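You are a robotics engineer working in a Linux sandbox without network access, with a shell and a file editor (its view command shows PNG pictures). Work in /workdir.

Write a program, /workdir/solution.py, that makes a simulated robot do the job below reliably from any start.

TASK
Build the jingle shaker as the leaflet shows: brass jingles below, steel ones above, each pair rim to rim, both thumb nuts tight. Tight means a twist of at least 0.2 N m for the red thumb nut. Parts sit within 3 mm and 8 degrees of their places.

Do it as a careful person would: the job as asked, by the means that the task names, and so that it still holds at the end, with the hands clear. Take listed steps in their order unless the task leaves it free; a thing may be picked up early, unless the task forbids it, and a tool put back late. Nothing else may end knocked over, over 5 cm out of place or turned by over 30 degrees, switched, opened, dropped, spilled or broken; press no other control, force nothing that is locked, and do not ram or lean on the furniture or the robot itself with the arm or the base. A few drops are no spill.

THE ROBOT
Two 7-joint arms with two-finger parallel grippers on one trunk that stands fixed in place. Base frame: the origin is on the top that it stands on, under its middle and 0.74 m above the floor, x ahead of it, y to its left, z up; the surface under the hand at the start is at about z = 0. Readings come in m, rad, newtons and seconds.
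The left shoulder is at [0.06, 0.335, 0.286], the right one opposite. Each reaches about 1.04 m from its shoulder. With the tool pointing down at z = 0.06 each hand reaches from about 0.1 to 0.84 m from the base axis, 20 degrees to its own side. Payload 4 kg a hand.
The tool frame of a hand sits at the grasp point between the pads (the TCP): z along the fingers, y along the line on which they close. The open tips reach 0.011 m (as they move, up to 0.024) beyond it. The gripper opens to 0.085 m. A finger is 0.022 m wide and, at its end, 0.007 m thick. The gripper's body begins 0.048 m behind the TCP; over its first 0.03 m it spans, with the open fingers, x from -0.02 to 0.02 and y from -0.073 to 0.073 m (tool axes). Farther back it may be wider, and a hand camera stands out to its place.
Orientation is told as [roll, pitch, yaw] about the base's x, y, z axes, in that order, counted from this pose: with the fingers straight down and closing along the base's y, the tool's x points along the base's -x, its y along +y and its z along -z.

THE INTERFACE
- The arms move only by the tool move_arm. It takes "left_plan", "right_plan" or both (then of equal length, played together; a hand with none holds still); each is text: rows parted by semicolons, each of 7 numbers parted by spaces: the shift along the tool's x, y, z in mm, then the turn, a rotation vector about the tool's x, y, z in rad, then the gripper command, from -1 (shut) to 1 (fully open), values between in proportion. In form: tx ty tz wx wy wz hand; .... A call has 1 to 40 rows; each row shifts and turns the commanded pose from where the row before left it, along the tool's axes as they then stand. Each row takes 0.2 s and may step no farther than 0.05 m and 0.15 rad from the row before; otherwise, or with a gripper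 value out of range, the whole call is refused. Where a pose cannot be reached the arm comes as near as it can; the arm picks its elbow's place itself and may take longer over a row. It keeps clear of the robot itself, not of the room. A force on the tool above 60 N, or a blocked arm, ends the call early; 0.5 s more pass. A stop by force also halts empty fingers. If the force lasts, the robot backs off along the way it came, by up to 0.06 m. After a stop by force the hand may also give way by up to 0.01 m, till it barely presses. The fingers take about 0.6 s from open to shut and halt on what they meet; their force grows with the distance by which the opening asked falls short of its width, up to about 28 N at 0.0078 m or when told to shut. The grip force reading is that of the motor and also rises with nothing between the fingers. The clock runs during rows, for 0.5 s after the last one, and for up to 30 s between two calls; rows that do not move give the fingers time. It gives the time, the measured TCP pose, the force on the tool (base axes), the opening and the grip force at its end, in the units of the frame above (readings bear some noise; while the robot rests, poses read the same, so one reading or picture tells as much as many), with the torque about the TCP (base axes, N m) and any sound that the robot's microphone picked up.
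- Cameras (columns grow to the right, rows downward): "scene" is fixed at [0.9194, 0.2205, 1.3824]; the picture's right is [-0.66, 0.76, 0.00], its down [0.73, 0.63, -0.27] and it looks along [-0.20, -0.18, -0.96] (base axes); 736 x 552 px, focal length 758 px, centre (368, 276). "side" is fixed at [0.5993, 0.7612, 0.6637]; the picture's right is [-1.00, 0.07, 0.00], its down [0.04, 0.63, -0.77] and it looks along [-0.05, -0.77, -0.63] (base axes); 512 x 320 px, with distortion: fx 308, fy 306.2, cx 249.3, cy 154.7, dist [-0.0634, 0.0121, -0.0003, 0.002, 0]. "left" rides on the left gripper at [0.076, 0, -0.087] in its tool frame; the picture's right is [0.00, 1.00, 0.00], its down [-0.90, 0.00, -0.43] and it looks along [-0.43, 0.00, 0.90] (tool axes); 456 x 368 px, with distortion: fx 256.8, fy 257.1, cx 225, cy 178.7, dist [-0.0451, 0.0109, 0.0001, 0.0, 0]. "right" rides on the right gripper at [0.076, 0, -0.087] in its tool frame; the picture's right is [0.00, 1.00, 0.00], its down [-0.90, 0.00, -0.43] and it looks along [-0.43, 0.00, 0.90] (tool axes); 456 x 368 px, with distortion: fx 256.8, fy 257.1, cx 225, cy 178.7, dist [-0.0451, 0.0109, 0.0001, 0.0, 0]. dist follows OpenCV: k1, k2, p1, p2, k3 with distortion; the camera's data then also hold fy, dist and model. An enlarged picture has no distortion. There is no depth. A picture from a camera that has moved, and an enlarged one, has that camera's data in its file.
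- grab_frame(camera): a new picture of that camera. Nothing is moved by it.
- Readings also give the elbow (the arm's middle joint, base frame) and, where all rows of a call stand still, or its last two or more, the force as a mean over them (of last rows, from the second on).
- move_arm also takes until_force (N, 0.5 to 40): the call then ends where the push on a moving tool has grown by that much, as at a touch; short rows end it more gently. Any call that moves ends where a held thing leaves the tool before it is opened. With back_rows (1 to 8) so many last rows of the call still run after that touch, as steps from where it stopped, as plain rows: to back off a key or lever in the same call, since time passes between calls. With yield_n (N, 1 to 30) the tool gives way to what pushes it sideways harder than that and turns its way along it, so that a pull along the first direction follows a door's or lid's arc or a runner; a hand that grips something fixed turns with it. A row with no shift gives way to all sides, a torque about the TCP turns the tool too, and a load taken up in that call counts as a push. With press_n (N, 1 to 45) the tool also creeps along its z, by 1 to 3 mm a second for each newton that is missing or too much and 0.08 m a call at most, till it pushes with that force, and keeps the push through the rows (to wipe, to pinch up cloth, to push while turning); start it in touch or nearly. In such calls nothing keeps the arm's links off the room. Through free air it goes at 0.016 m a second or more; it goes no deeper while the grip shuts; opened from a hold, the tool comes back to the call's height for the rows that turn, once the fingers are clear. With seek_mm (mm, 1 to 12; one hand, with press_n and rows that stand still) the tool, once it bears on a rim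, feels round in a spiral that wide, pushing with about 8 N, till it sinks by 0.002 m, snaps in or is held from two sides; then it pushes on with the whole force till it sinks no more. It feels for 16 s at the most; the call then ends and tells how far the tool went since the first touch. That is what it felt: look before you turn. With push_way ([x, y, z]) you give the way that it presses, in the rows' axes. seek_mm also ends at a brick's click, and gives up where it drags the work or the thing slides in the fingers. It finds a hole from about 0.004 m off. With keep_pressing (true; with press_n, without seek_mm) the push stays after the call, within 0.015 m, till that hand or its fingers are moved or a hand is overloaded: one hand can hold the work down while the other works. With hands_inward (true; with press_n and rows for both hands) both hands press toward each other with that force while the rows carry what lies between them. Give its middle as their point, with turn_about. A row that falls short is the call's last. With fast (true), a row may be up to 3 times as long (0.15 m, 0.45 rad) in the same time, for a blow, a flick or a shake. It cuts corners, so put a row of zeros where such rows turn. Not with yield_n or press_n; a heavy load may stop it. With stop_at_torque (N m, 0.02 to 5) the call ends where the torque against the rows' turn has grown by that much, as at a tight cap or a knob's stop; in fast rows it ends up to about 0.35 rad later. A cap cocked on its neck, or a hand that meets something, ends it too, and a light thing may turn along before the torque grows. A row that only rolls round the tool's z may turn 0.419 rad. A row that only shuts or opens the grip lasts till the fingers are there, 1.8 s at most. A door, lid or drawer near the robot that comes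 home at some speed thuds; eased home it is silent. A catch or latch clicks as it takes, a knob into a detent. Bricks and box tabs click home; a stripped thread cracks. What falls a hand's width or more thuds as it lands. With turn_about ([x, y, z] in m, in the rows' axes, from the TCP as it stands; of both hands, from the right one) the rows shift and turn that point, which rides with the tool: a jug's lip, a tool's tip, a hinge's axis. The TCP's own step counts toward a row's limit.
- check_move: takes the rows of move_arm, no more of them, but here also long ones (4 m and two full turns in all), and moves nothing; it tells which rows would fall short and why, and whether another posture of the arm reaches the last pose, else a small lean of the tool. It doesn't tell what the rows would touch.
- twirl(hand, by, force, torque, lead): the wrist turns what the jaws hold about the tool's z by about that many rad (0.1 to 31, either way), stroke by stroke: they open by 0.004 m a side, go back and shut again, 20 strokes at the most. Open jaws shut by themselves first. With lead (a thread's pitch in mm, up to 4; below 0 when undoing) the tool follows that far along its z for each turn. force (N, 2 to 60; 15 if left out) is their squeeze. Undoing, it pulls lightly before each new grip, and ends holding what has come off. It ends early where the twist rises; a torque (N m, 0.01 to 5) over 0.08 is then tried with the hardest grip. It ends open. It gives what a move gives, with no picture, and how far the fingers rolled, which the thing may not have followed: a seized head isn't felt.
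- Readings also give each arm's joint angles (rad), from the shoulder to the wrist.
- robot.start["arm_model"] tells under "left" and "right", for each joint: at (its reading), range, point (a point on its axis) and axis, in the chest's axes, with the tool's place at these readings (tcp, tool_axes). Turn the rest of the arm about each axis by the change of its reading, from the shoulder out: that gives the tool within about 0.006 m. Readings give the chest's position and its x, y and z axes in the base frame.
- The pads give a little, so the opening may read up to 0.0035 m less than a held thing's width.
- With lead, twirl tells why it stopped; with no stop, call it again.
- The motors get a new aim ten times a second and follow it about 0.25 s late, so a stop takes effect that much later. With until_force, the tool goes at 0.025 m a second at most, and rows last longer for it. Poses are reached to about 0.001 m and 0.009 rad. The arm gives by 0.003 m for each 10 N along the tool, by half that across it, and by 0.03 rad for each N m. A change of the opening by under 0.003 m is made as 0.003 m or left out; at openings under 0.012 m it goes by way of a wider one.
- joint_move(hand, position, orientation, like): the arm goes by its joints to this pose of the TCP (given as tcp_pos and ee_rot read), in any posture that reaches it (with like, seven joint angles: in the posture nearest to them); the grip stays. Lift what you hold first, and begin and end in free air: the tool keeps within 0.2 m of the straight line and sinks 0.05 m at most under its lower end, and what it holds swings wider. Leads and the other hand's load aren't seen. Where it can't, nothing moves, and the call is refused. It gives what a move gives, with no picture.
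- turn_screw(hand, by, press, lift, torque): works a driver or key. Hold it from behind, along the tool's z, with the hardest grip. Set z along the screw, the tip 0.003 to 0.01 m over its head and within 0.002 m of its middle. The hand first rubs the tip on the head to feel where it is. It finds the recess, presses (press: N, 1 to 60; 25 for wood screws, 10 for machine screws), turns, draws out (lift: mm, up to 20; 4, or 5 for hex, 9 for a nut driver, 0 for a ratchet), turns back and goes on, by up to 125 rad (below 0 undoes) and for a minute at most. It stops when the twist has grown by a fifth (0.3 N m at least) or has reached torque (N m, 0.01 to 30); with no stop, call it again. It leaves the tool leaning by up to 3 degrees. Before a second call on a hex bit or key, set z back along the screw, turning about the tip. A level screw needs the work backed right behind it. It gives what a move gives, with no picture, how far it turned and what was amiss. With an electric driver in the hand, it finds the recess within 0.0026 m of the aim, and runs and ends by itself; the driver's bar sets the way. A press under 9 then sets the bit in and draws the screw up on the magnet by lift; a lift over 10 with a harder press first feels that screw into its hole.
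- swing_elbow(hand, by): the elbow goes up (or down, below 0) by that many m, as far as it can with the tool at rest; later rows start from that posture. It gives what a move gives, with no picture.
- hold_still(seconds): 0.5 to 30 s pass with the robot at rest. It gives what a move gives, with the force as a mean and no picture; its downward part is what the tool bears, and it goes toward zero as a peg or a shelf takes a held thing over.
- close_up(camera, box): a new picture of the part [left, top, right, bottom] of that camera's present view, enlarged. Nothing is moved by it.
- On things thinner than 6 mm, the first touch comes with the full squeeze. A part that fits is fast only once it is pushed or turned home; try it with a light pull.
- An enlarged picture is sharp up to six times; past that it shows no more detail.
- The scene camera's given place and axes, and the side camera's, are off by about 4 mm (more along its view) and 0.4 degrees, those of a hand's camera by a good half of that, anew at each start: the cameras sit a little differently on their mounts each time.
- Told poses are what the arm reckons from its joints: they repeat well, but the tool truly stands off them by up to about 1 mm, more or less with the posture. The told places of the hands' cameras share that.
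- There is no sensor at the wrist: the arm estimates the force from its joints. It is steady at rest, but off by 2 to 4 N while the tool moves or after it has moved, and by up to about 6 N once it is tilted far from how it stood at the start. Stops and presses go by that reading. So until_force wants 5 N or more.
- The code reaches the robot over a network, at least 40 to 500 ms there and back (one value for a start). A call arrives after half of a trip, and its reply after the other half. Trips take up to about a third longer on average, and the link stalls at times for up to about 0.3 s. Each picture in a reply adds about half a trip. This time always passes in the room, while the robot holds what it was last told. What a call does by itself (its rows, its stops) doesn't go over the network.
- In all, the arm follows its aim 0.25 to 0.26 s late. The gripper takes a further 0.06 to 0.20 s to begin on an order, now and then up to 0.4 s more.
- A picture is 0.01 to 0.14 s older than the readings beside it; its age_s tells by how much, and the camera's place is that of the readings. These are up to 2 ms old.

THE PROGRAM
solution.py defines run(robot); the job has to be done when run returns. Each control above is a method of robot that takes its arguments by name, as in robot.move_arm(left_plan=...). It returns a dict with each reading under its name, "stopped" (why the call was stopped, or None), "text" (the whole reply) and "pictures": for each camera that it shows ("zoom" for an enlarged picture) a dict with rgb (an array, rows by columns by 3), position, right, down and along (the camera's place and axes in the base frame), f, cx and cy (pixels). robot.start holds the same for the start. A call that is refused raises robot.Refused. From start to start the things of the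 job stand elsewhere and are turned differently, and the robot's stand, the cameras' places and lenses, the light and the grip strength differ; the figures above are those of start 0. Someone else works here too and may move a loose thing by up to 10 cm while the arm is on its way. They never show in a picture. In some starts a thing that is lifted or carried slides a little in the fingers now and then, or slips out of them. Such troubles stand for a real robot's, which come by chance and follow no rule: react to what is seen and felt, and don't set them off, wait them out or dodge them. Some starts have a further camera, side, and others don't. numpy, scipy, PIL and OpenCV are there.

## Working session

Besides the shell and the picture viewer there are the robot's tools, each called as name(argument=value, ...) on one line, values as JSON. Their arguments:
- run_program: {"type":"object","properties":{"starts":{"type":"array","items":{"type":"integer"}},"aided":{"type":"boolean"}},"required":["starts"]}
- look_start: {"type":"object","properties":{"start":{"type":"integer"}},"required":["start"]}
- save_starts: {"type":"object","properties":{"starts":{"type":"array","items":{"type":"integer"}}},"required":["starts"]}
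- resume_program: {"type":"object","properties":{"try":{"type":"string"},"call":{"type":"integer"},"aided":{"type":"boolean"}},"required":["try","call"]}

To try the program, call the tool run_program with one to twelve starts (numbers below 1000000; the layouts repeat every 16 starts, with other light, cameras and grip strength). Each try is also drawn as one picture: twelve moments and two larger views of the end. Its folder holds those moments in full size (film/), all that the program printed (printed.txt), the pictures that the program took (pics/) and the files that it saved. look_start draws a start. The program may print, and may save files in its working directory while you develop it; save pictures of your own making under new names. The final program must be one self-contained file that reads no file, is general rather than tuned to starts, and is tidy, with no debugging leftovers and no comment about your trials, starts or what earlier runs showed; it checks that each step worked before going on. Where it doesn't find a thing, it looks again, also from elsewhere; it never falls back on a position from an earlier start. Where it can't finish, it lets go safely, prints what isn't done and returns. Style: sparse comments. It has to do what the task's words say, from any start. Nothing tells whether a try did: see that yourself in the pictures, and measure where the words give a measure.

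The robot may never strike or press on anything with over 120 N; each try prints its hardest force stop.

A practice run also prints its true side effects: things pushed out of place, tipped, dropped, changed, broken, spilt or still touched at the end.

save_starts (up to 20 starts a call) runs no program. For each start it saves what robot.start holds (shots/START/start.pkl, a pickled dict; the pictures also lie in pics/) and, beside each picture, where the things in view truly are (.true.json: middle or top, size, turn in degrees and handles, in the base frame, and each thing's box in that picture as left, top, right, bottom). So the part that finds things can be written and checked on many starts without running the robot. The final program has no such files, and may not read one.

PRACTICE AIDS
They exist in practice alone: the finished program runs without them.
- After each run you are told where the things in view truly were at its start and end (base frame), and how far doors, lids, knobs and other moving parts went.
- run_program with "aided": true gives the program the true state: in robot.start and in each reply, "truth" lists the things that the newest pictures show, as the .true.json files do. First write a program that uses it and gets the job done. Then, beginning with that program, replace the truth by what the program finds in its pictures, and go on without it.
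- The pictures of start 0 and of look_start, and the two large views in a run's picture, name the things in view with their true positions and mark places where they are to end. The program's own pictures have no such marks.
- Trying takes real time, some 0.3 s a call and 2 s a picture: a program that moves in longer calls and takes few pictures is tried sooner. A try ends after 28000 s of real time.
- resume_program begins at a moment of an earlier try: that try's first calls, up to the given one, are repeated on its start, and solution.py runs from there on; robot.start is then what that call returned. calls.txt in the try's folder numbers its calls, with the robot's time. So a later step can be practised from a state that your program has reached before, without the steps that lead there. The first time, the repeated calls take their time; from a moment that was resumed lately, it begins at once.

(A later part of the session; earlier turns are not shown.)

```bash
cd /workdir && cat src/i_job.py
```

```text
class Job(Bench):
    def goal(self, seat):
        return seat.carried(self.frame.p, self.frame.R)

    def berth(self, arm, goal, hold, steady=0.1):
        """Cost and hand pose for letting go of a held part at a goal."""
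        floor = 0.0 if goal.kind == "rail" else goal.p[2] - goal.shape.below
        obstacles = self.obstacles(arm, neighbour=False)
        return rank(arm, alike(goal), hold, grip_width(hold) + 0.008, obstacles, floor, steady=steady)

    def grasp(self, arm, part, hold, steady=0.1):
        obstacles = self.obstacles(arm, part, neighbour=False)
        return rank(arm, alike(part), hold, grip_width(part) + part.shape.gap, obstacles, floor_under(part), True, steady)

    def way(self, part, goal, pitches=(0.0, 0.17, -0.17, 0.33, -0.33, 0.5)):
        """The cheapest way to take a part to a goal: its cost, the arm and the hold."""
        ways = []
        offsets = (0.0, 0.03, -0.03, 0.06, -0.06) if part.kind == "rail" else (0.0,)
        for arm, pitch, offset in itertools.product(self.arms, (0.2, 0.3) if lies_flat(part) else pitches, offsets):
            cost = 4 * min(pitch ** 2, 0.5) + 400 * offset ** 2
            if all(cost < known[0] for known in ways):
                hold = holding(part, pitch, offset)
                for step, p, R in (self.grasp(arm, part, hold), self.berth(arm, goal, hold)):
                    cost += step + self.clash(arm, p, R)
                ways.append((cost, arm, hold))
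        return min(ways, key=lambda way: way[0])

    def free_spots(self, part):
        """Poses for a part on the bare table, near the middle and apart from each other."""
        room = ndimage.distance_transform_edt(self.bare) * CELL
        for ball in self.obstacles(self.arms[0], neighbour=False):
            near = np.abs(GRID[:, 0, 0] - ball[0]) < 0.2
            room[near] = np.minimum(room[near], np.linalg.norm(GRID[near] - ball[:2], axis=-1) - ball[3])
        merit = np.minimum(room, part.shape.half[0] + 0.05) - 0.1 * np.linalg.norm(GRID - [0.52, 0.0], axis=-1)
        spots = []
        for _ in range(5):
            cell = np.unravel_index(merit.argmax(), merit.shape)
            spots.append(part.placed(np.r_[GRID[cell], part.shape.below], self.frame.R))
            merit[np.linalg.norm(GRID - GRID[cell], axis=-1) < 0.07] = -1
        return spots

    def next_carry(self, part, goal):
        """The arm and hold for a part's next carry, and a spot on the table if it can't go straight to its goal."""
        cost, arm, hold = self.way(part, goal)
        LOG.say("way", cost, arm.name, hold.p, hold.tilt)  # dev
        if cost < 10:
            return arm, hold, None
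        spots, steep = self.free_spots(part), (1.0, 1.15, -0.55, -0.7)
        if part.kind in ("spacer", "nut") and part.tilt > 1.2 and not part.laid:
            lying = [(spot.placed(spot.p * FLAT + part.shape.half[0] * UP + part.shape.below / 2 * across(heading(a)),
                                  turn(-np.pi / 2 * heading(a))), spot)
                     for spot in spots for a in np.arange(6 if part.kind == "spacer" else 12) * np.pi / 6]
            relays = [(self.way(*pair, steep)[0], self.way(part, pair[0], (1.57,)), pair[0]) for pair in lying]
        else:
            pitches = (0.0, 0.33, -0.33, 0.6) + (steep if part.tilt > 0.6 else ())
            relays = [(self.way(spot, goal)[0], self.way(part, spot, pitches), spot) for spot in spots]
        onward, way, spot = min(relays, key=lambda relay: relay[0] + relay[1][0])
        LOG.say("relay", way[0], onward, way[1].name, way[2].p, way[2].tilt, spot.p, spot.R[:, 2])  # dev
        if min(cost, way[0]) > 2 * HOPELESS:
            raise Setback("the %s cannot be reached" % part.kind)
        return (arm, hold, None) if cost < way[0] + onward + 5 else (*way[1:], spot)

    def inspect(self, rough):
        """Looks closely at a thing from the survey and puts what is found in its place."""
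        distance, span = (0.3, 0.03) if rough.kind == "rail" else (0.21, 0.014)
        costs = [vantage(arm, rough.middle, distance, self.obstacles(arm, neighbour=False))[0]
                 + 10 * size(rough.p - arm.shoulder) for arm in self.arms]
        self.loose.remove(rough)
        if min(costs) > 3 * HOPELESS:
            return None
        arm = self.arms[int(np.argmin(costs))]
        self.look(arm, rough.middle, distance)
        view = arm.photo(rough.middle, rough.shape.half[0] + span + 0.005)
        part = locate(view, rough, span)
        LOG.fit("inspect", part, view, rough)  # dev
        if part.score < 0.55:
            return None
        part.colour, part.checked, part.laid = paint_of(view, part), True, rough.laid
        self.loose = [old for old in self.loose if old.colour != part.colour or size(old.middle - part.middle) > 0.012]
        self.loose.append(part)
        return part

    def fetch(self, seat):
        """A loose part for a seat: a jingle that lies the wrong way up only if there is no other."""
        def doubt(part):
            return (1.0 if part.checked and part.kind != seat.kind else 0.0) + max(0.62 - part.score, 0)

        for effort, limit in enumerate((0.0, 0.15, 1.5)):
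            if effort:
                self.survey(effort == 2)
            rough = [part for part in self.loose if part.colour == seat.colour and doubt(part) <= limit]
            rough.sort(key=lambda part: 10 * doubt(part) + size(part.p - self.frame.p) - 0.2 * part.checked)
            for each in rough[:8]:
                part = self.inspect(each) if each in self.loose else None
                if part and (part.kind, part.colour) == (seat.kind, seat.colour):
                    return part
        upside_down = [part for part in self.loose if part.colour == seat.colour and part.checked]
        if upside_down:
            return max(upside_down, key=lambda part: part.p[2] - 0.05 * part.tilt)
        raise Setback("no %s %s is to be found" % (seat.colour, seat.kind))

    def pick(self, arm, part, hold):
        _, p, R = self.grasp(arm, part, hold)
        self.make_room(arm, p, R)
        arm.opening = grip_width(part) + part.shape.gap
        self.travel(arm, p + 0.04 * UP, R, part)
        arm.go(p + 0.04 * UP, R, rest=1)
        view = arm.photo(part.middle, part.shape.half[0] + 0.014)
        self.loose.remove(part)
        seen = find_again(view, part, 0.005)
        LOG.fit("before pick", seen, view, part)  # dev
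        if seen.score < 0.5:
            raise Setback("the %s is not where it was" % part.kind)
        part = seen.placed(R=turn(swing(seen.R[:, 2], UP)) @ seen.R) if seen.tilt < 0.04 else seen
        _, p, R = self.grasp(arm, part, hold, steady=5.0)
        if lies_flat(part):
            p = self.pinch(arm, part, hold, p, R)
        else:
            arm.go(p + 0.03 * UP, R, 0.01)
            arm.go(p, R, 0.005, rest=1, touch=True, until_force=12)
            if arm.stopped or arm.p[2] > p[2] + 0.0025:
                self.rests = np.vstack([self.rests, self.snag(arm)])
                raise Setback("the fingers met something beside the %s" % part.kind)
            arm.jaws(0.0)
        if abs(arm.width - grip_width(part)) > 0.0035:
            raise Setback("the fingers did not close on the %s" % part.kind)
        arm.held = hold.placed(hold.p + (part.within(p, R).middle - hold.middle) * [1, 0, 1])
        arm.go(arm.aim_p + 0.02 * UP, step=0.006)

    def snag(self, arm):
        """Obstacles that stand for whatever the fingertips have met."""
        tips = [[0.0, side * (arm.width / 2 + 0.005), tip_reach(arm.width)] for side in (-1, 1)]
        return balls(arm.p + np.array(tips) @ arm.R.T, 0.0)

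    def pinch(self, arm, part, hold, p, R):
        """Catches a dome that lies flat with the pads' lower corners, pressed down and closed lightly."""
        p = np.r_[p[:2], hand_pose(part.placed(np.r_[part.p[:2], floor_under(part) + 0.0006], R @ hold.R), hold)[0][2]]
        arm.go(p + 0.015 * UP, R, 0.01)
        arm.jaws(0.0475)
        arm.settle(p + 0.003 * UP, R)
        arm.go(p - 0.003 * UP, R, 0.002, rest=2, touch=True)
        arm.jaws(0.0433)
        arm.go(p + 0.004 * UP, R, 0.002, touch=True)
        if arm.squeeze < 1.5:
            raise Setback("the fingers slid over the dome")
        return p

    def see_hold(self, arm, view=None):
        """Measures how a part sits in the hand; gives how far it has slid and swung."""
        guess = arm.held.carried(arm.p, arm.R)
        view = view or arm.photo(guess.middle, guess.shape.half[0] + 0.012)
        part = find_held(view, guess, arm.R)
        LOG.fit("hold", part, view, guess)  # dev
        if part.score < 0.4:
            raise Setback("the %s does not show in the hand" % part.kind)
        arm.held = part.within(arm.p, arm.R)
        return size(part.p - guess.p), size(part.R[:, 2] - guess.R[:, 2])

    def put_down(self, arm, goal=None):
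        """Sets what the arm holds on the bare table."""
        goal = goal or min(self.free_spots(arm.held), key=lambda spot: self.berth(arm, spot, arm.held)[0])
        _, p, R = self.berth(arm, goal, arm.held)
        self.make_room(arm, p, R)
        self.travel(arm, p + 0.03 * UP, R)
        arm.go(p + 0.03 * UP, R, rest=1)
        with contextlib.suppress(Setback):
            self.see_hold(arm)
        _, p, R = self.berth(arm, goal, arm.held, steady=5.0)
        arm.go(p + 0.01 * UP, R, 0.01)
        arm.go(p + 0.0003 * UP, R, 0.003, rest=1, touch=True, until_force=10)
        part = arm.held.carried(arm.p, arm.R).placed(score=1.0)
        part.laid = True
        self.let_go(arm)
        self.loose.append(part)

    def meeting(self, giver, hold):
        """Poses in which the two hands face each other, fingers crosswise, with the held part between them."""
        options, away = [], giver.held.R[:, 2] * np.sign(giver.held.R[2, 2])
        for x, angle, sign in itertools.product((0.5, 0.56), np.arange(24) * np.pi / 12, (-1, 1)):
            R = turn(angle * Y) @ turn(swing(away, -giver.side * Y))
            p, wide = [x, 0.0, 0.32] - R @ giver.held.p, sign * unit(R[:, 1] * [1, 0, 1])
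            S = np.column_stack([wide, np.cross(giver.side * Y, wide), giver.side * Y])
            poses = (p, R), (other_way_up(giver.held.carried(p, R)).p - S @ hold.p, S)
            options.append((sum(arm.strain(q, T) + crowding(q[None], T[None], hand_boxes(0.06), balls(self.leaflet, 0.04))[0]
                                for arm, (q, T) in zip((giver, self.other(giver)), poses)), poses))
        LOG.say("NOTE meeting", min(o[0] for o in options))  # dev
        return min(options, key=lambda option: option[0])[1]

    def turn_over(self, part):
        """Picks a part up and passes it to the other hand, which takes it from its underside; gives that arm."""
        pitches = (0.2, 0.3) if lies_flat(part) else np.pi * (part.kind == "nut") + np.array([0.0, 0.3, -0.3])
        ways = [(arm, holding(part, pitch), np.sin(pitch) ** 2) for arm in self.arms for pitch in pitches]
        giver, hold, _ = min(ways, key=lambda way: self.grasp(way[0], part, way[1])[0] + way[2])
        self.pick(giver, part, hold)
        self.rise(giver)
        self.see_hold(giver)
        taker, hold = self.other(giver), holding(other_way_up(giver.held), 0.0)
        (p, R), (q, S) = self.meeting(giver, hold)
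        self.travel(giver, p - 0.08 * R[:, 2], R)
        taker.opening = grip_width(part) + 0.02
        self.travel(taker, q - 0.08 * S[:, 2], S)
        giver.settle(p, R)
        taker.go(q, S, 0.005, rest=1, until_force=15)
        taker.jaws(0.0)
        if abs(taker.width - grip_width(part)) < 0.0035:
            giver.held, taker.held = None, hold
        free = giver if taker.held else taker
        free.jaws(grip_width(part) + 0.02)
        for arm in (free, self.other(free)):
            arm.go(arm.aim_p - 0.08 * arm.aim_R[:, 2], step=0.02)
        if free is taker:
            raise Setback("the other hand missed the %s" % part.kind)
        return taker

    def let_go(self, arm):
        arm.held = None
        arm.jaws(min(arm.width + 0.009, 0.085))
        self.rise(arm)

    def rise(self, arm):
        height = SAFE + lowest(arm.aim_R, envelope(arm.width, arm.held))
        if arm.aim_p[2] < height - 0.002:
            arm.go(np.r_[arm.aim_p[:2], height], step=0.014, rest=1)

    def sight(self, arm, seat):
        """From just beside the post, measures both the frame and the part in the hand."""
        for _ in range(3):
            cost, p, R = self.berth(arm, self.goal(seat), arm.held, steady=1.0)
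            if cost > HOPELESS:
                self.put_down(arm)
                raise Setback("the %s cannot be put on as it is held" % seat.kind)
            self.make_room(arm, p, R)
            back, side = unit(R[:, 0] * FLAT), unit(R[:, 1] * FLAT)
            p = np.r_[p[:2], SAFE + lowest(R, envelope(arm.width, arm.held))]
            offsets = [0.04 * back + k * 0.045 * side + 0.035 * UP for k in (-1, 1)] if seat.kind == "rail" else [-0.027 * back]
            p = min((p + offset for offset in offsets), key=lambda q: arm.strain(q, R) + size(q - arm.shoulder))
            self.travel(arm, p, R)
            arm.go(p, R, rest=1)
            before, wide = self.frame, arm.photo()
            try:
                self.frame = self.sight_frame(wide.without([arm.held.carried(arm.p, arm.R).hull(0.002)]))
            except Setback:
                self.survey()
                continue
            if size(self.frame.world(0.1 * X) - before.world(0.1 * X)) + size(self.frame.p - before.p) > 0.012:
                continue
            if seat.kind == "rail":
                self.see_hold(arm, wide)
                post = BOLTS[int(self.frame.R[:, 0] @ back > 0)]
            else:
                self.see_hold(arm)
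                post = seat.p[0]
            close = arm.photo(self.frame.world(post * X + post_top(seat) * UP), 0.025)
            views = [view.without([arm.held.carried(arm.p, arm.R).hull(0.001)]) for view in (wide, close)]
            self.frame = refine(views, self.frame, **ON_TABLE)
            LOG.fit("post", self.frame, views[1], before)  # dev
            return
        raise Setback("the frame is not to be seen from the hand")

    def thread(self, arm, seat, nudge):
        """Lowers the held part over the tip of its post; tells whether it went on."""
        _, p, R = self.berth(arm, self.goal(seat), arm.held, steady=5.0)
        mouth = p[2] + (R @ arm.held.p)[2] + (0.0042 if seat.kind == "dome" else -seat.shape.below)
        level = np.r_[p[:2], p[2] + post_top(seat) - mouth] + nudge
        depth = {"nut": 0.004, "rail": 0.006}.get(seat.kind, 0.008)
        arm.go(np.r_[level[:2], arm.aim_p[2]], R, 0.02)
        arm.settle(level + 0.003 * UP, R, 0.01)
        arm.go(level - depth * UP, R, 0.002, rest=1, touch=True, until_force=14)
        if seat.kind == "rail" and not arm.stopped:
            # A closing spiral centres the bolts in the holes, so the rail passes the ledge where their threads end.
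            spiral = [(level - depth * UP + 0.00007 * k * heading(k * np.pi / 4), R) for k in range(31, 0, -1)]
            depth = 0.019
            arm.play(spiral + arm.path(spiral[-1], (level - depth * UP, R), 0.002), touch=True, until_force=14)
        blocked = arm.stopped or arm.p[2] > level[2] - depth + 0.0017
        shift, swung = self.see_hold(arm)
        if blocked or shift > 0.002 or swung > (0.03 if seat.kind == "rail" else 0.1):
            LOG.say("NOT ON", blocked, shift, swung)  # dev
            if seat.kind == "nut" and self.has_caught(arm, seat):
                return True
            self.rise(arm)
            return False
        if seat.kind != "nut":
            height = max(p[2] + 0.0005, post_top(seat) + 0.0015 - 0.048)
            arm.go(np.r_[level[:2], height], R, 0.005, rest=1, touch=True, until_force=14)
            if arm.p[2] > height + 0.004:
                LOG.say("STUCK", arm.p[2] - height)  # dev
                self.rise(arm)
                return False
        return True

    def has_caught(self, arm, seat):
        """Whether the frame follows a light pull on the held nut, as it does once the thread has taken."""
        low, rail = arm.p, self.goal(SEATS[-3])
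        arm.go(low + 0.008 * UP, step=0.004, rest=1, touch=True)
        view = arm.photo().without([arm.held.carried(arm.p, arm.R).hull(0.002)])
        raised = rail.placed(rail.p + 0.004 * UP, rail.R @ turn(-0.025 * np.sign(seat.p[0]) * Y))
        down, up = (refine([view], guess, **ON_TABLE).score for guess in (rail, raised))
        LOG.say("NOTE caught", view.n, down, up)  # dev
        if up > down:
            arm.go(low, step=0.002, rest=1, touch=True)
        return up > down

    def is_seated(self, arm, seat, looks=(None, 0.9)):
        """Whether a seat is filled, judged from where the hand stands and then from elsewhere."""
        for roll in looks:
            if roll is not None:
                self.look(arm, self.goal(seat).middle, 0.28 if seat.kind == "rail" else 0.2, roll)
                self.frame = self.sight_frame(arm.photo())
            goal = self.goal(seat)
            view = arm.photo(goal.middle, seat.shape.half[0] + 0.012)
            part = find_again(view, goal, 0.003)
            LOG.fit("seat", part, view, goal)  # dev
            if seat.kind == "dome":
                cup = find_again(view, Body("cup", goal.p - 0.0006 * UP), 0.003)
                LOG.fit("  rival", cup, None, goal)  # dev
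                part = best([part, cup])
            level = part.tilt < 0.14 and abs(part.R[2, 0]) * part.shape.half[0] < 0.003
            if part.kind == seat.kind and part.score > 0.45 and size(part.p - goal.p) < 0.004 and level:
                return True
        return False

    def mount(self, seat):
        """Brings one part to its seat."""
        if self.unsure and self.is_seated(self.unsure, seat, (0.0, 0.9)):
            return
        self.unsure = None
        for _ in range(4):
            part = self.fetch(seat)
            if part.kind != seat.kind or part.tilt > 2.1:
                arm = self.turn_over(part)
                break
            arm, hold, spot = self.next_carry(part, self.goal(seat))
            self.pick(arm, part, hold)
            if spot is None:
                break
            self.put_down(arm, spot)
        else:
            raise Setback("the %s is out of reach" % seat.kind)
        for attempt in range(6):
            self.sight(arm, seat)
            self.unsure = arm
            if self.thread(arm, seat, 0.0008 * heading(1.7 * attempt) * (attempt > 1)):
                self.let_go(arm)
                if self.is_seated(arm, seat):
                    return
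                raise Setback("the %s is not in its place" % seat.kind)
        raise Setback("the %s does not go on" % seat.kind)

    def stances(self, seat, handholds):
        """The arm that best turns a nut and its pose, and where and how the other hand steadies the frame."""
        nut, options = self.goal(seat), []
        sweep_of_camera = balls(line(nut.p + 0.15 * UP, nut.p + 0.23 * UP, 3)[0], 0.125)
        for arm in self.arms:
            helper = self.other(arm)
            cost, p, R = rank(arm, alike(nut), holding(nut, 0.0), 0.04, self.obstacles(arm, neighbour=False), 0.0)
            obstacles = np.vstack([self.obstacles(helper, neighbour=False), sweep_of_camera, arm.spheres(p, R)])
            for (order, handhold), pitch in itertools.product(enumerate(handholds), (0.0, 0.2, -0.2, 0.4, -0.4)):
                body = self.goal(handhold)
                more, q, S = rank(helper, alike(body), holding(body, pitch), grip_width(body) + body.shape.gap, obstacles, 0.0)
                near = over(-gap_between(arm.spheres(p, R), helper.spheres(q, S)), -0.08, 0.04)
                options.append((cost + more + near + pitch ** 2 + 8 * order, arm, (p, R), handhold, (q, S)))
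        LOG.say("stances", sorted((round(float(o[0]), 1), o[1].name, o[3].kind) for o in options)[:3])  # dev
        return min(options, key=lambda option: option[0])[1:]

    def reach_round(self, arm, seat, p, R):
        """Brings the open fingers round a nut on its bolt, or round the handle; gives the hand's place."""
        goal = self.goal(seat)
        arm.opening = grip_width(seat) + seat.shape.gap
        self.travel(arm, p + 0.03 * UP, R)
        arm.go(p + 0.03 * UP, R, rest=1)
        if seat.kind == "nut":
            p = p + self.see_nut(arm, seat).p - goal.p
        arm.go(p + 0.018 * UP, R, 0.01)
        arm.go(p, R, 0.004, rest=1, touch=True, until_force=12)
        if arm.stopped or arm.p[2] > p[2] + 0.003:
            raise Setback("the fingers met something at the %s" % seat.kind)
        return p

    def see_nut(self, arm, seat):
        goal = self.goal(seat)
        view = arm.photo(goal.middle, 0.032)
        nut = best(find_again(view, goal.placed(np.r_[goal.p[:2], z]), 0.012) for z in (0.105, 0.1085, 0.112))
        LOG.fit("nut", nut, view, goal)  # dev
        if nut.score < 0.45:
            raise Setback("the nut is not where it was")
        seat.p[2] = nut.p[2]
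        return nut

    def stroke(self, arm, p, R, start, by, step, torque):
        """Rolls the open hand to a start angle, grips the nut and turns it."""
        arm.opening = grip_width(SEATS[-1]) + 0.009
        back = start - rotvec(R.T @ arm.aim_R)[2]
        arm.play(arm.rolled(back) + [(p, R @ turn(UP * start))], touch=True)
        clear = arm.clearance()
        arm.opening = 0.0
        arm.play(arm.rolled(by, step), touch=True, stop_at_torque=torque)
        if arm.width < grip_width(SEATS[-1]) - 0.004:
            raise Setback("the fingers lost the nut")
        return clear, arm.clearance()

    def run_down(self, arm, p, R, travel):
        """Turns a nut until it resists; the strokes grow as long as the swinging elbow stays clear."""
        ends, turned = np.array([-0.4, 0.4]), 0.0
        while turned * LEAD < travel + 0.0006:
            clear = self.stroke(arm, p - min(turned * LEAD, travel) * UP, R, ends[0], ends[1] - ends[0], 0.41, TIGHT)
            if arm.stopped:
                break
            turned += ends[1] - ends[0]
            ends = np.clip(ends + [-0.4, 0.4] * (np.array(clear) > 0.04), -1.2, 1.2)

    def wrench(self, arm, p, R):
        """Short slow strokes with the hardest grip; gives the greatest twist that the nut withstood."""
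        twists = []
        for by in (0.7, 0.3, 0.2, 0.4, 0.25, 0.5, 0.15):
            self.stroke(arm, p, R, -by / 2, by, 0.08, 2.2 * TIGHT)
            stopped, held = arm.stopped, arm.torque[2]
            arm.jaws(arm.width + 0.009)
            twists.append(1.7 * TIGHT if stopped else held - arm.torque[2])
            if len(twists) > 1 and not 0.4 * TIGHT < max(twists) < 1.15 * TIGHT:
                break
        LOG.say("NOTE twists", np.array(twists))  # dev
        return max(twists)

    def tighten(self, seat, handholds):
        arm = self.stances(seat, handholds)[0]
        self.look(arm, self.frame.world(0.05 * UP), 0.26)
        self.frame = self.sight_frame(arm.photo(self.frame.world(0.05 * UP), 0.15))
        arm, (p, R), handhold, helper_pose = self.stances(seat, handholds)
        helper, offset = self.other(arm), p - self.goal(seat).p
        self.park(arm)
        self.reach_round(helper, handhold, *helper_pose)
        helper.jaws(0.0)
        for _ in range(3):
            p = self.reach_round(arm, seat, self.goal(seat).p + offset, R)
            travel = max(seat.p[2] - NUT_HOME, 0.0)
            self.run_down(arm, p, R, travel)
            twist = self.wrench(arm, p - travel * UP, R)
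            if twist > 0.4 * TIGHT:
                break
        arm.go(arm.aim_p + 0.035 * UP, step=0.014, rest=1)
        nut = self.see_nut(arm, seat)
        self.let_go(helper)
        if twist < TIGHT or nut.p[2] > NUT_HOME + 0.002:
            raise Setback("the nut is not tight")

    def free_hands(self):
        """Lets go of the frame, and sets down what is still held."""
        for arm in self.arms:
            arm.read(self.robot.hold_still(seconds=0.5))
            if arm.held and arm.width < grip_width(arm.held) - 0.005:
                arm.held = None
            if not arm.held and arm.squeeze > 0.8:
                arm.jaws(min(max(arm.opening, arm.width + 0.008), 0.085))
            self.rise(arm)
        for arm in self.arms:
            if arm.held:
                self.put_down(arm)

    def persist(self, step, *args, tries=7):
        for attempt in range(tries):
            try:
                if attempt:
                    self.free_hands()
                    self.survey()
                return step(*args)
            except (Setback, self.robot.Refused) as trouble:
                last = trouble
                print("Setback:", trouble)
        raise Setback(last)

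    def prepare(self):
        self.wake()
        self.survey()
        for arm in self.arms[::-1]:
            self.calibrate(arm)
        self.align_scene()

    def build(self):
        self.persist(self.prepare)
        for seat in SEATS[len(self.stack):]:
            LOG.state(self)  # dev
            LOG.say("=== SEAT", len(self.stack), seat.colour, seat.kind, seat.p, "t", LOG.t)  # dev
            self.unsure = None
            self.persist(self.mount, seat)
            self.stack.append(seat.placed(seat.p.copy()))
        far, near = self.stack[-2:]
        for nut, handholds in ((near, [far]), (far, [HANDLE, near])):
            LOG.say("=== TIGHTEN t", LOG.t); LOG.state(self)  # dev
            with contextlib.suppress(Setback):
                self.persist(self.tighten, nut, handholds, tries=3)
                self.tight += 1

    def leave(self):
        self.free_hands()
        for arm in self.arms:
            self.park(arm)


def post_top(seat):
    return PIN_TOP if seat.kind in ("cup", "dome") else BOLT_TOP


def run(robot):
    job = Job(robot)
    with contextlib.suppress(Setback):
        job.build()
    for _ in range(3):
        with contextlib.suppress(Setback, robot.Refused):
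            job.leave()
            break
    missing = ["%s %s" % (seat.colour, seat.kind) for seat in SEATS[len(job.stack):]]
    if missing or job.tight < 2:
        print("Not done. Parts not put on: %s. Nuts not tight: %d." % (", ".join(missing) or "none", 2 - job.tight))
    else:
        print("The shaker is built and both nuts are tight.")
```

```bash
cd /workdir && cat src/h_bench.py src/g_plan.py
```

```text
LAYERS = [("brass", "cup", PINS, 0.0234), ("brass", "dome", PINS, 0.024), ("black", "spacer", BOLTS, 0.044),
          ("yellow", "rail", (0.0,), 0.054), ("steel", "cup", PINS, 0.0594), ("steel", "dome", PINS, 0.06),
          ("black", "spacer", BOLTS, 0.08), ("green", "rail", (0.0,), 0.09), ("red", "nut", BOLTS, 0.1118)]
SEATS = [Body(kind, s * X + z * UP, EYE3, colour) for colour, kind, posts, z in LAYERS for s in posts]
HANDLE = Body("handle", 0.185 * X + BAR_TOP * UP)
NUT_HOME, LEAD, TIGHT = 0.105, 0.001 / (2 * np.pi), 0.2


class Bench:
    """What is known of the table, and how to look at it and move over it."""

    def __init__(self, robot):
        self.robot = robot
        self.arms = [Arm(robot, "left"), Arm(robot, "right")]
        self.frame, self.stack, self.loose, self.unsure, self.tight = None, [], [], None, 0
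        self.leaflet, self.rests = np.zeros((0, 3)), np.zeros((0, 4))
        self.table = np.zeros(GRID.shape[:2], bool)
        self.bare = self.table.copy()
        self.scene_mount = np.zeros(6)

    def other(self, arm):
        return self.arms[arm is self.arms[0]]

    def obstacles(self, arm, but=None, neighbour=True):
        things = [balls(self.leaflet, 0.02), balls(line(0 * UP, 0.7 * UP, 12)[0], 0.06), self.rests]
        things += [balls(line(each.shoulder * FLAT, each.shoulder, 8)[0], 0.055) for each in self.arms]
        things += [part.spheres() + [0, 0, 0, 0.003] for part in self.loose if part is not but and part.score > 0.55]
        things += [self.frame.spheres()] if self.frame else []
        things += [self.other(arm).spheres() + [0, 0, 0, 0.02]] if neighbour else []
        return np.vstack(things)

    def travel(self, arm, p, R, but=None):
        """Up to a safe height, across, and down to a pose; higher where something is in the way."""
        boxes, obstacles = envelope(arm.width, arm.held), self.obstacles(arm, but)
        start, routes = (arm.aim_p, arm.aim_R), []
        for lift in (0.0, 0.05, 0.1, 0.15, 0.2, 0.25):
            ends = []
            for q, S in (start, (p, R)):
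                heights = np.linspace(max(q[2], SAFE + lowest(S, boxes)), max(q[2], SAFE + lowest(S, boxes) + lift), 9)
                ends.append(max(((np.r_[q[:2], z], S) for z in heights),
                                key=lambda pose: pose[0][2] - 10 * max(arm.posture(*pose)[0] - 0.71, 0)))
            way = arm.path(*ends, 0.03 if arm.held else 0.045)
            q, S = (np.array(each) for each in zip(*way))
            cost = 4 * lift + (0.1 * arm.strain(q, S) + crowding(q, S, boxes, obstacles, 0.008)).max()
            routes.append((cost, ends, way))
            if cost < 4 * lift + 0.3:
                break
        cost, ends, way = min(routes, key=lambda route: route[0])
        LOG.say("  travel", arm.name, p, "cost %.1f" % cost, len(routes))  # dev
        rise = arm.path(start, ends[0], 0.02) if size(ends[0][0] - start[0]) > 0.001 else []
        low = np.r_[p[:2], max(p[2], SAFE + lowest(R, boxes))]
        arm.play(rise + way + arm.path(ends[1], (low, R), 0.025))
        if low[2] > p[2] + 0.001:
            arm.go(p, R, 0.005, until_force=25)

    def rest_pose(self, arm, aside=False):
        p = np.array([0.36, 0.62 * arm.side, 0.4] if aside else [0.47, 0.42 * arm.side, 0.39])
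        return p, tool(bearing(p - arm.shoulder) + np.pi)

    def park(self, arm, aside=False):
        p, R = self.rest_pose(arm, aside)
        if size(arm.p - p) > 0.02:
            self.travel(arm, p, R)
            if abs(arm.joints[2]) > 1.3 and not arm.held and self.other(arm).p[1] * arm.side < 0:
                arm.unwind()
                self.travel(arm, p, R)

    def clash(self, arm, p, R):
        """A penalty for a pose that comes near the other arm at rest."""
        return over(-gap_between(arm.spheres(p, R), self.other(arm).spheres(*self.rest_pose(self.other(arm)))), -0.06, 0.06)

    def make_room(self, arm, p, R):
        self.park(self.other(arm), arm.name == "right" and self.clash(arm, p, R) > 0)

    def wake(self):
        """Brings both arms from wherever they start to their resting posture."""
        for arm in self.arms:
            arm.opening = 0.06
            arm.go(np.r_[arm.p[:2], max(arm.p[2], 0.36)])
        for arm in self.arms:
            self.park(arm)

    def scene_view(self):
        view = View(self.robot.grab_frame(camera="scene")["pictures"]["scene"], self.scene_mount)
        LOG.view(None, view)  # dev
        return view.without([cloud for arm in self.arms for cloud in arm.outline()])

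    def sweep(self):
        """Pictures from the hands, high over the table."""
        views = []
        for arm in self.arms:
            for x, y, pitch in ((0.47, 0.42, 0.0), (0.62, 0.3, 0.45), (0.56, 0.05, 0.3), (0.42, 0.12, 0.0)):
                p = np.array([x, y * arm.side, 0.34])
                self.travel(arm, p, tool(bearing(p - arm.shoulder) + np.pi, pitch))
                held = [arm.held.carried(arm.p, arm.R).hull(0.003)] if arm.held else []
                views.append(arm.photo().without(held + self.other(arm).outline()))
            self.park(arm)
        return views

    def survey(self, thorough=False):
        """Finds roughly where everything is, from the scene camera and if need be from the hands."""
        for arm in self.arms:
            self.park(arm)
        charts = [Chart(view) for view in [self.scene_view()] + (self.sweep() if thorough else [])]
        for chart in charts:
            self.table |= ndimage.binary_dilation(chart.table(), iterations=4)
        self.bare = charts[0].maps["table"] * charts[0].seen > 0.5
        frame = next((f for f in (chart.frame(self.table) for chart in charts) if f.score > 0.72), None)
        leaflet = frame and next((card for score, card in (chart.leaflet(frame.p) for chart in charts) if score > 0.6), None)
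        LOG.say("survey", thorough, frame and (frame.score, frame.p, bearing(frame.R[:, 0])), leaflet is not None)  # dev
        if not thorough and (frame is None or leaflet is None and not len(self.leaflet)):
            return self.survey(True)
        if frame is None:
            raise Setback("the frame is not to be seen")
        if leaflet is not None:
            self.leaflet = leaflet
            for arm in self.arms:
                arm.hazards = leaflet[leaflet[:, 2] > 0.1]
        if not self.frame or size(frame.world(0.2 * X) - self.frame.world(0.2 * X)) + size(frame.p - self.frame.p) > 0.025:
            frame.stack, self.frame = self.stack, frame
        self.list_parts(charts)

    def list_parts(self, charts):
        found, mast = [], lattice([-0.07, -0.07, 0.0], [0.07, 0.07, 0.7])
        handle = self.frame.world(lattice([0.12, -0.017, 0.0], [0.22, 0.017, BAR_TOP]))
        placed = [seat.carried(self.frame.p, self.frame.R) for seat in self.stack]
        likes = {"brass": ("yellow",), "black": ("steel", "yellow", "green")}
        for colour in ("yellow", "green", "brass", "steel", "black", "red"):
            if sum(seat.colour == colour for seat in self.stack) == sum(seat.colour == colour for seat in SEATS):
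                continue
            clouds = [mast] + [part.hull(0.003) for part in placed + found if part.colour in (colour, *likes.get(colour, ()))]
            clouds += [self.leaflet] + ([handle] if colour == "red" else [self.frame.hull()] if colour == "black" else [])
            for chart in charts:
                find = chart.rails if COLOUR_KINDS[colour] == ("rail",) else chart.discs
                for part in find(colour, self.table, clouds):
                    twin = [old for old in found if old.colour == colour and size(old.middle - part.middle) < 0.018]
                    found += [] if twin else [part]
        for k, part in enumerate(found):
            for old in self.loose:
                if old.checked and old.colour == part.colour and size((old.middle - part.middle) * FLAT) < 0.008:
                    found[k] = old
        self.loose = found
        if not len(self.rests):
            rests = [part.world(lattice([-0.082, -0.024, -0.01], [0.082, 0.024, -0.01], (2, 7, 1)))
                     for part in found if part.kind == "rail"]
            self.rests = balls(np.vstack(rests + [np.zeros((0, 3))]) * FLAT + 0.012 * UP, 0.009)
        LOG.say("loose", *["%s %.2f (%.3f %.3f);" % (b.colour, b.score, *b.middle[:2]) for b in found])  # dev

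    def look(self, arm, target, distance, roll=None):
        arm.opening = arm.opening if arm.held else 0.056
        cost, p, R = vantage(arm, target, distance, self.obstacles(arm, neighbour=False), roll)
        if cost > 3 * HOPELESS:
            raise Setback("there is no place to look from")
        self.make_room(arm, p, R)
        self.travel(arm, p, R)
        arm.go(p, R, rest=1)

    def sight_frame(self, view):
        """The frame in a wide view, near where it was thought to be."""
        guess = self.frame.placed()
        guess.marks = [part for part in self.stack if part.colour == "green"]
        frame = refine([view], guess, **ON_TABLE, widths=(4.0, 3.0, 2.0, 1.5))
        if frame.score < 0.6:
            turned = (guess.placed(R=turn(UP * a) @ guess.R) for a in np.arange(-8, 9) * 0.012)
            frame = best([frame, refine([view], best(match(view, body, 0.025) for body in turned), **ON_TABLE)])
        LOG.fit("sight_frame", frame, view, self.frame)  # dev
        if frame.score < 0.45:
            raise Setback("the frame is not where it was")
        return self.frame.placed(frame.p, frame.R)

    def calibrate(self, arm):
        """Fits the camera's mounting and the frame's pose to views from three sides."""
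        wide, close = [], []
        for roll in (-1.4, 0.0, 1.4):
            self.look(arm, self.frame.world(0.05 * UP), 0.26, roll)
            wide.append(arm.photo(self.frame.world(0.05 * UP), 0.15))
            self.frame = self.sight_frame(wide[-1])
            close += [arm.photo(self.frame.world(s * X + 0.095 * UP), 0.025) for s in BOLTS]
        frame = refine(wide, self.frame, **ON_TABLE, widths=(14.0, 9.0, 5.0, 3.0, 2.0), remount=True)
        for view in close:
            view.remount(wide[0].mount)
        frame = refine(wide + close, frame, **ON_TABLE, widths=(6.0, 4.0, 3.0, 2.0, 1.5), remount=True)
        worst = min(refine([view], frame, 1e-6, 1e-6, widths=(1.5,)).score for view in wide)
        LOG.say("calibrate", arm.name, wide[0].mount * 1000, frame.p, bearing(frame.R[:, 0]), frame.score, worst)  # dev
        if worst < 0.45:
            raise Setback("the views of the frame do not agree")
        arm.mount, self.frame = wide[0].mount, frame

    def align_scene(self):
        for arm in self.arms:
            self.park(arm)
        view = self.scene_view()
        fit = refine([view], self.frame, 1e-6, 1e-6, widths=(9.0, 6.0, 4.0, 2.0), remount=True)
        LOG.say("scene mount", view.mount * 1000, fit.score)  # dev
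        if fit.score > 0.35:
            self.scene_mount = view.mount
        self.list_parts([Chart(view)])
SAFE = 0.117
HOPELESS = 40.0
CAMERA = np.array([0.075, 0.0, -0.087])


def crowding(p, R, boxes, obstacles, margin=0.004):
    """A penalty for hand poses that come within a margin of obstacle spheres."""
    lo, hi = p.min(0) - 0.42, p.max(0) + 0.42
    obstacles = obstacles[((obstacles[:, :3] > lo) & (obstacles[:, :3] < hi)).all(1)].astype(np.float32)
    local = (obstacles[None, :, :3] - p[:, None].astype(np.float32)) @ R.astype(np.float32)
    gap = np.full(local.shape[:2], 1.0, np.float32)
    for lo, hi in boxes.astype(np.float32):
        out = np.abs(local - (lo + hi) / 2) - (hi - lo) / 2
        x, y, z = np.moveaxis(out, -1, 0)
        outside = np.sqrt(np.maximum(x, 0) ** 2 + np.maximum(y, 0) ** 2 + np.maximum(z, 0) ** 2)
        gap = np.minimum(gap, outside + np.minimum(np.maximum(np.maximum(x, y), z), 0))
    return 4 * over(obstacles[:, 3] - gap, -margin, margin).max(1, initial=0.0)


def gap_between(a, b):
    return float((np.linalg.norm(a[:, None, :3] - b[:, :3], axis=-1) - a[:, 3:] - b[:, 3]).min())


def lowest(R, boxes):
    """How far the lowest corner of the boxes lies under the TCP."""
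    return -(np.vstack([lattice(lo, hi) for lo, hi in boxes]) @ R[..., 2, :].T).min(0)


def envelope(width, held=None):
    if held is None:
        return hand_boxes(width)
    hull = held.hull()
    return np.vstack([hand_boxes(width), [[hull.min(0), hull.max(0)]]])


def grip_width(part):
    return 2 * part.shape.half[1]


def holding(part, pitch, offset=0.0):
    """The part in tool axes when it is gripped with the hand pitched against it."""
    R, pad = tool(0.0, pitch).T, min(part.shape.grip, 0.006)
    if lies_flat(part):
        return part.placed(np.array([-0.0105 * np.sign(pitch), 0.0, tip_reach(0.045) - 0.0006]), R)
    depth = part.shape.grip - pad + 0.004 * (abs(pitch) > (0.4 if part.kind == "spacer" else 2.0))
    return part.placed((tip_reach(grip_width(part)) - pad) * UP + R @ [offset, 0.0, depth], R)


def alike(part):
    """Poses in which a part would look and lie the same."""
    if part.kind in ("rail", "handle"):
        return [part, part.placed(R=part.R @ turn(np.pi * UP))]
    ends = [part]
    if part.kind == "spacer" and part.tilt > 1.0:
        ends.append(part.placed(part.world(-0.026 * UP), part.R @ turn(np.pi * X)))
    poses = []
    for end in ends:
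        axis = end.R[:, 2]
        y = unit(np.cross(UP, axis)) if end.tilt > 0.1 else unit(np.cross(axis, end.R[:, 0]))
        R = np.column_stack([np.cross(y, axis), y, axis])
        poses += [end.placed(R=R @ turn(UP * a)) for a in np.arange(24) * np.pi / 12]
    return poses


def other_way_up(part):
    """A cup is a dome seen from below."""
    if part.kind == "nut":
        return part
    return Body("cup" if part.kind == "dome" else "dome", part.world(-0.0006 * UP), part.R @ turn(np.pi * X), part.colour)


def hand_pose(part, hold):
    R = part.R @ hold.R.T
    return part.p - R @ hold.p, R


def floor_under(part):
    return TRAY_TOP if part.hull()[:, 2].min() > 0.0055 else 0.0


def lies_flat(part):
    """Whether this is a dome whose rim is so low that only the pads' corners can catch it."""
    return part.kind == "dome" and part.tilt < 0.08 and part.p[2] - floor_under(part) < 0.003


def rank(arm, poses, hold, opening, obstacles, floor, taking=False, steady=0.1):
    """Cost and hand pose for the best of a part's poses; the hand is raised to keep its fingers off the floor."""
    p, R = (np.array(each) for each in zip(*(hand_pose(pose, hold) for pose in poses)))
    boxes = hand_boxes(opening)
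    lift = np.maximum(floor + 0.0015 + lowest(R, hand_boxes(grip_width(hold))[:8]) - p[:, 2], 0)
    p = p + lift[:, None] * UP
    above = p + UP * np.maximum(SAFE + lowest(R, envelope(opening, hold)) - p[:, 2], 0.02)[:, None]
    cost = (np.maximum(arm.strain(p, R), arm.strain(above, R))
            + crowding(p + (0.001 if taking else 0.004) * UP, R, boxes, obstacles)
            + taking * over(lift, 0, 0.003) + over(lowest(R, boxes[8:]) - p[:, 2], -0.02, 0.003)
            + over(np.abs(R[:, 2, 1]), 0.05, 0.3) + 0.1 * np.abs(arm.posture(p, R)[4]))
    k = np.argmin(cost + steady * Rotation.from_matrix(R @ arm.aim_R.T).magnitude())
    return float(cost[k]), p[k], R[k]


def vantage(arm, target, distance, obstacles, roll=None):
    """A pose from which the hand's camera sees a target, a little aslant."""
    poses, cost = [], []
    for yaw, pitch, aside in itertools.product(np.arange(16) * np.pi / 8, (0.0, 0.15, 0.4, -0.2), (0.0, 0.3)):
        R = tool(yaw, pitch)
        p = target - R @ (CAMERA + distance * np.array([-np.sin(0.445 - aside), 0.0, np.cos(0.445 - aside)]))
        poses.append((np.r_[p[:2], max(p[2], SAFE + 0.03)], R))
        cost.append(2 * abs(pitch) + aside + over(-abs(0.445 - aside - pitch), -0.25, 0.1))
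    p, R = (np.array(each) for each in zip(*poses))
    rolls = arm.posture(p, R)[4]
    cost = np.array(cost) + arm.strain(p, R) + crowding(p, R, envelope(arm.opening, arm.held), obstacles, 0.02)
    cost += 0.3 * np.abs(rolls) if roll is None else 4 * (rolls - roll) ** 2
    return float(cost.min()), *poses[cost.argmin()]
```

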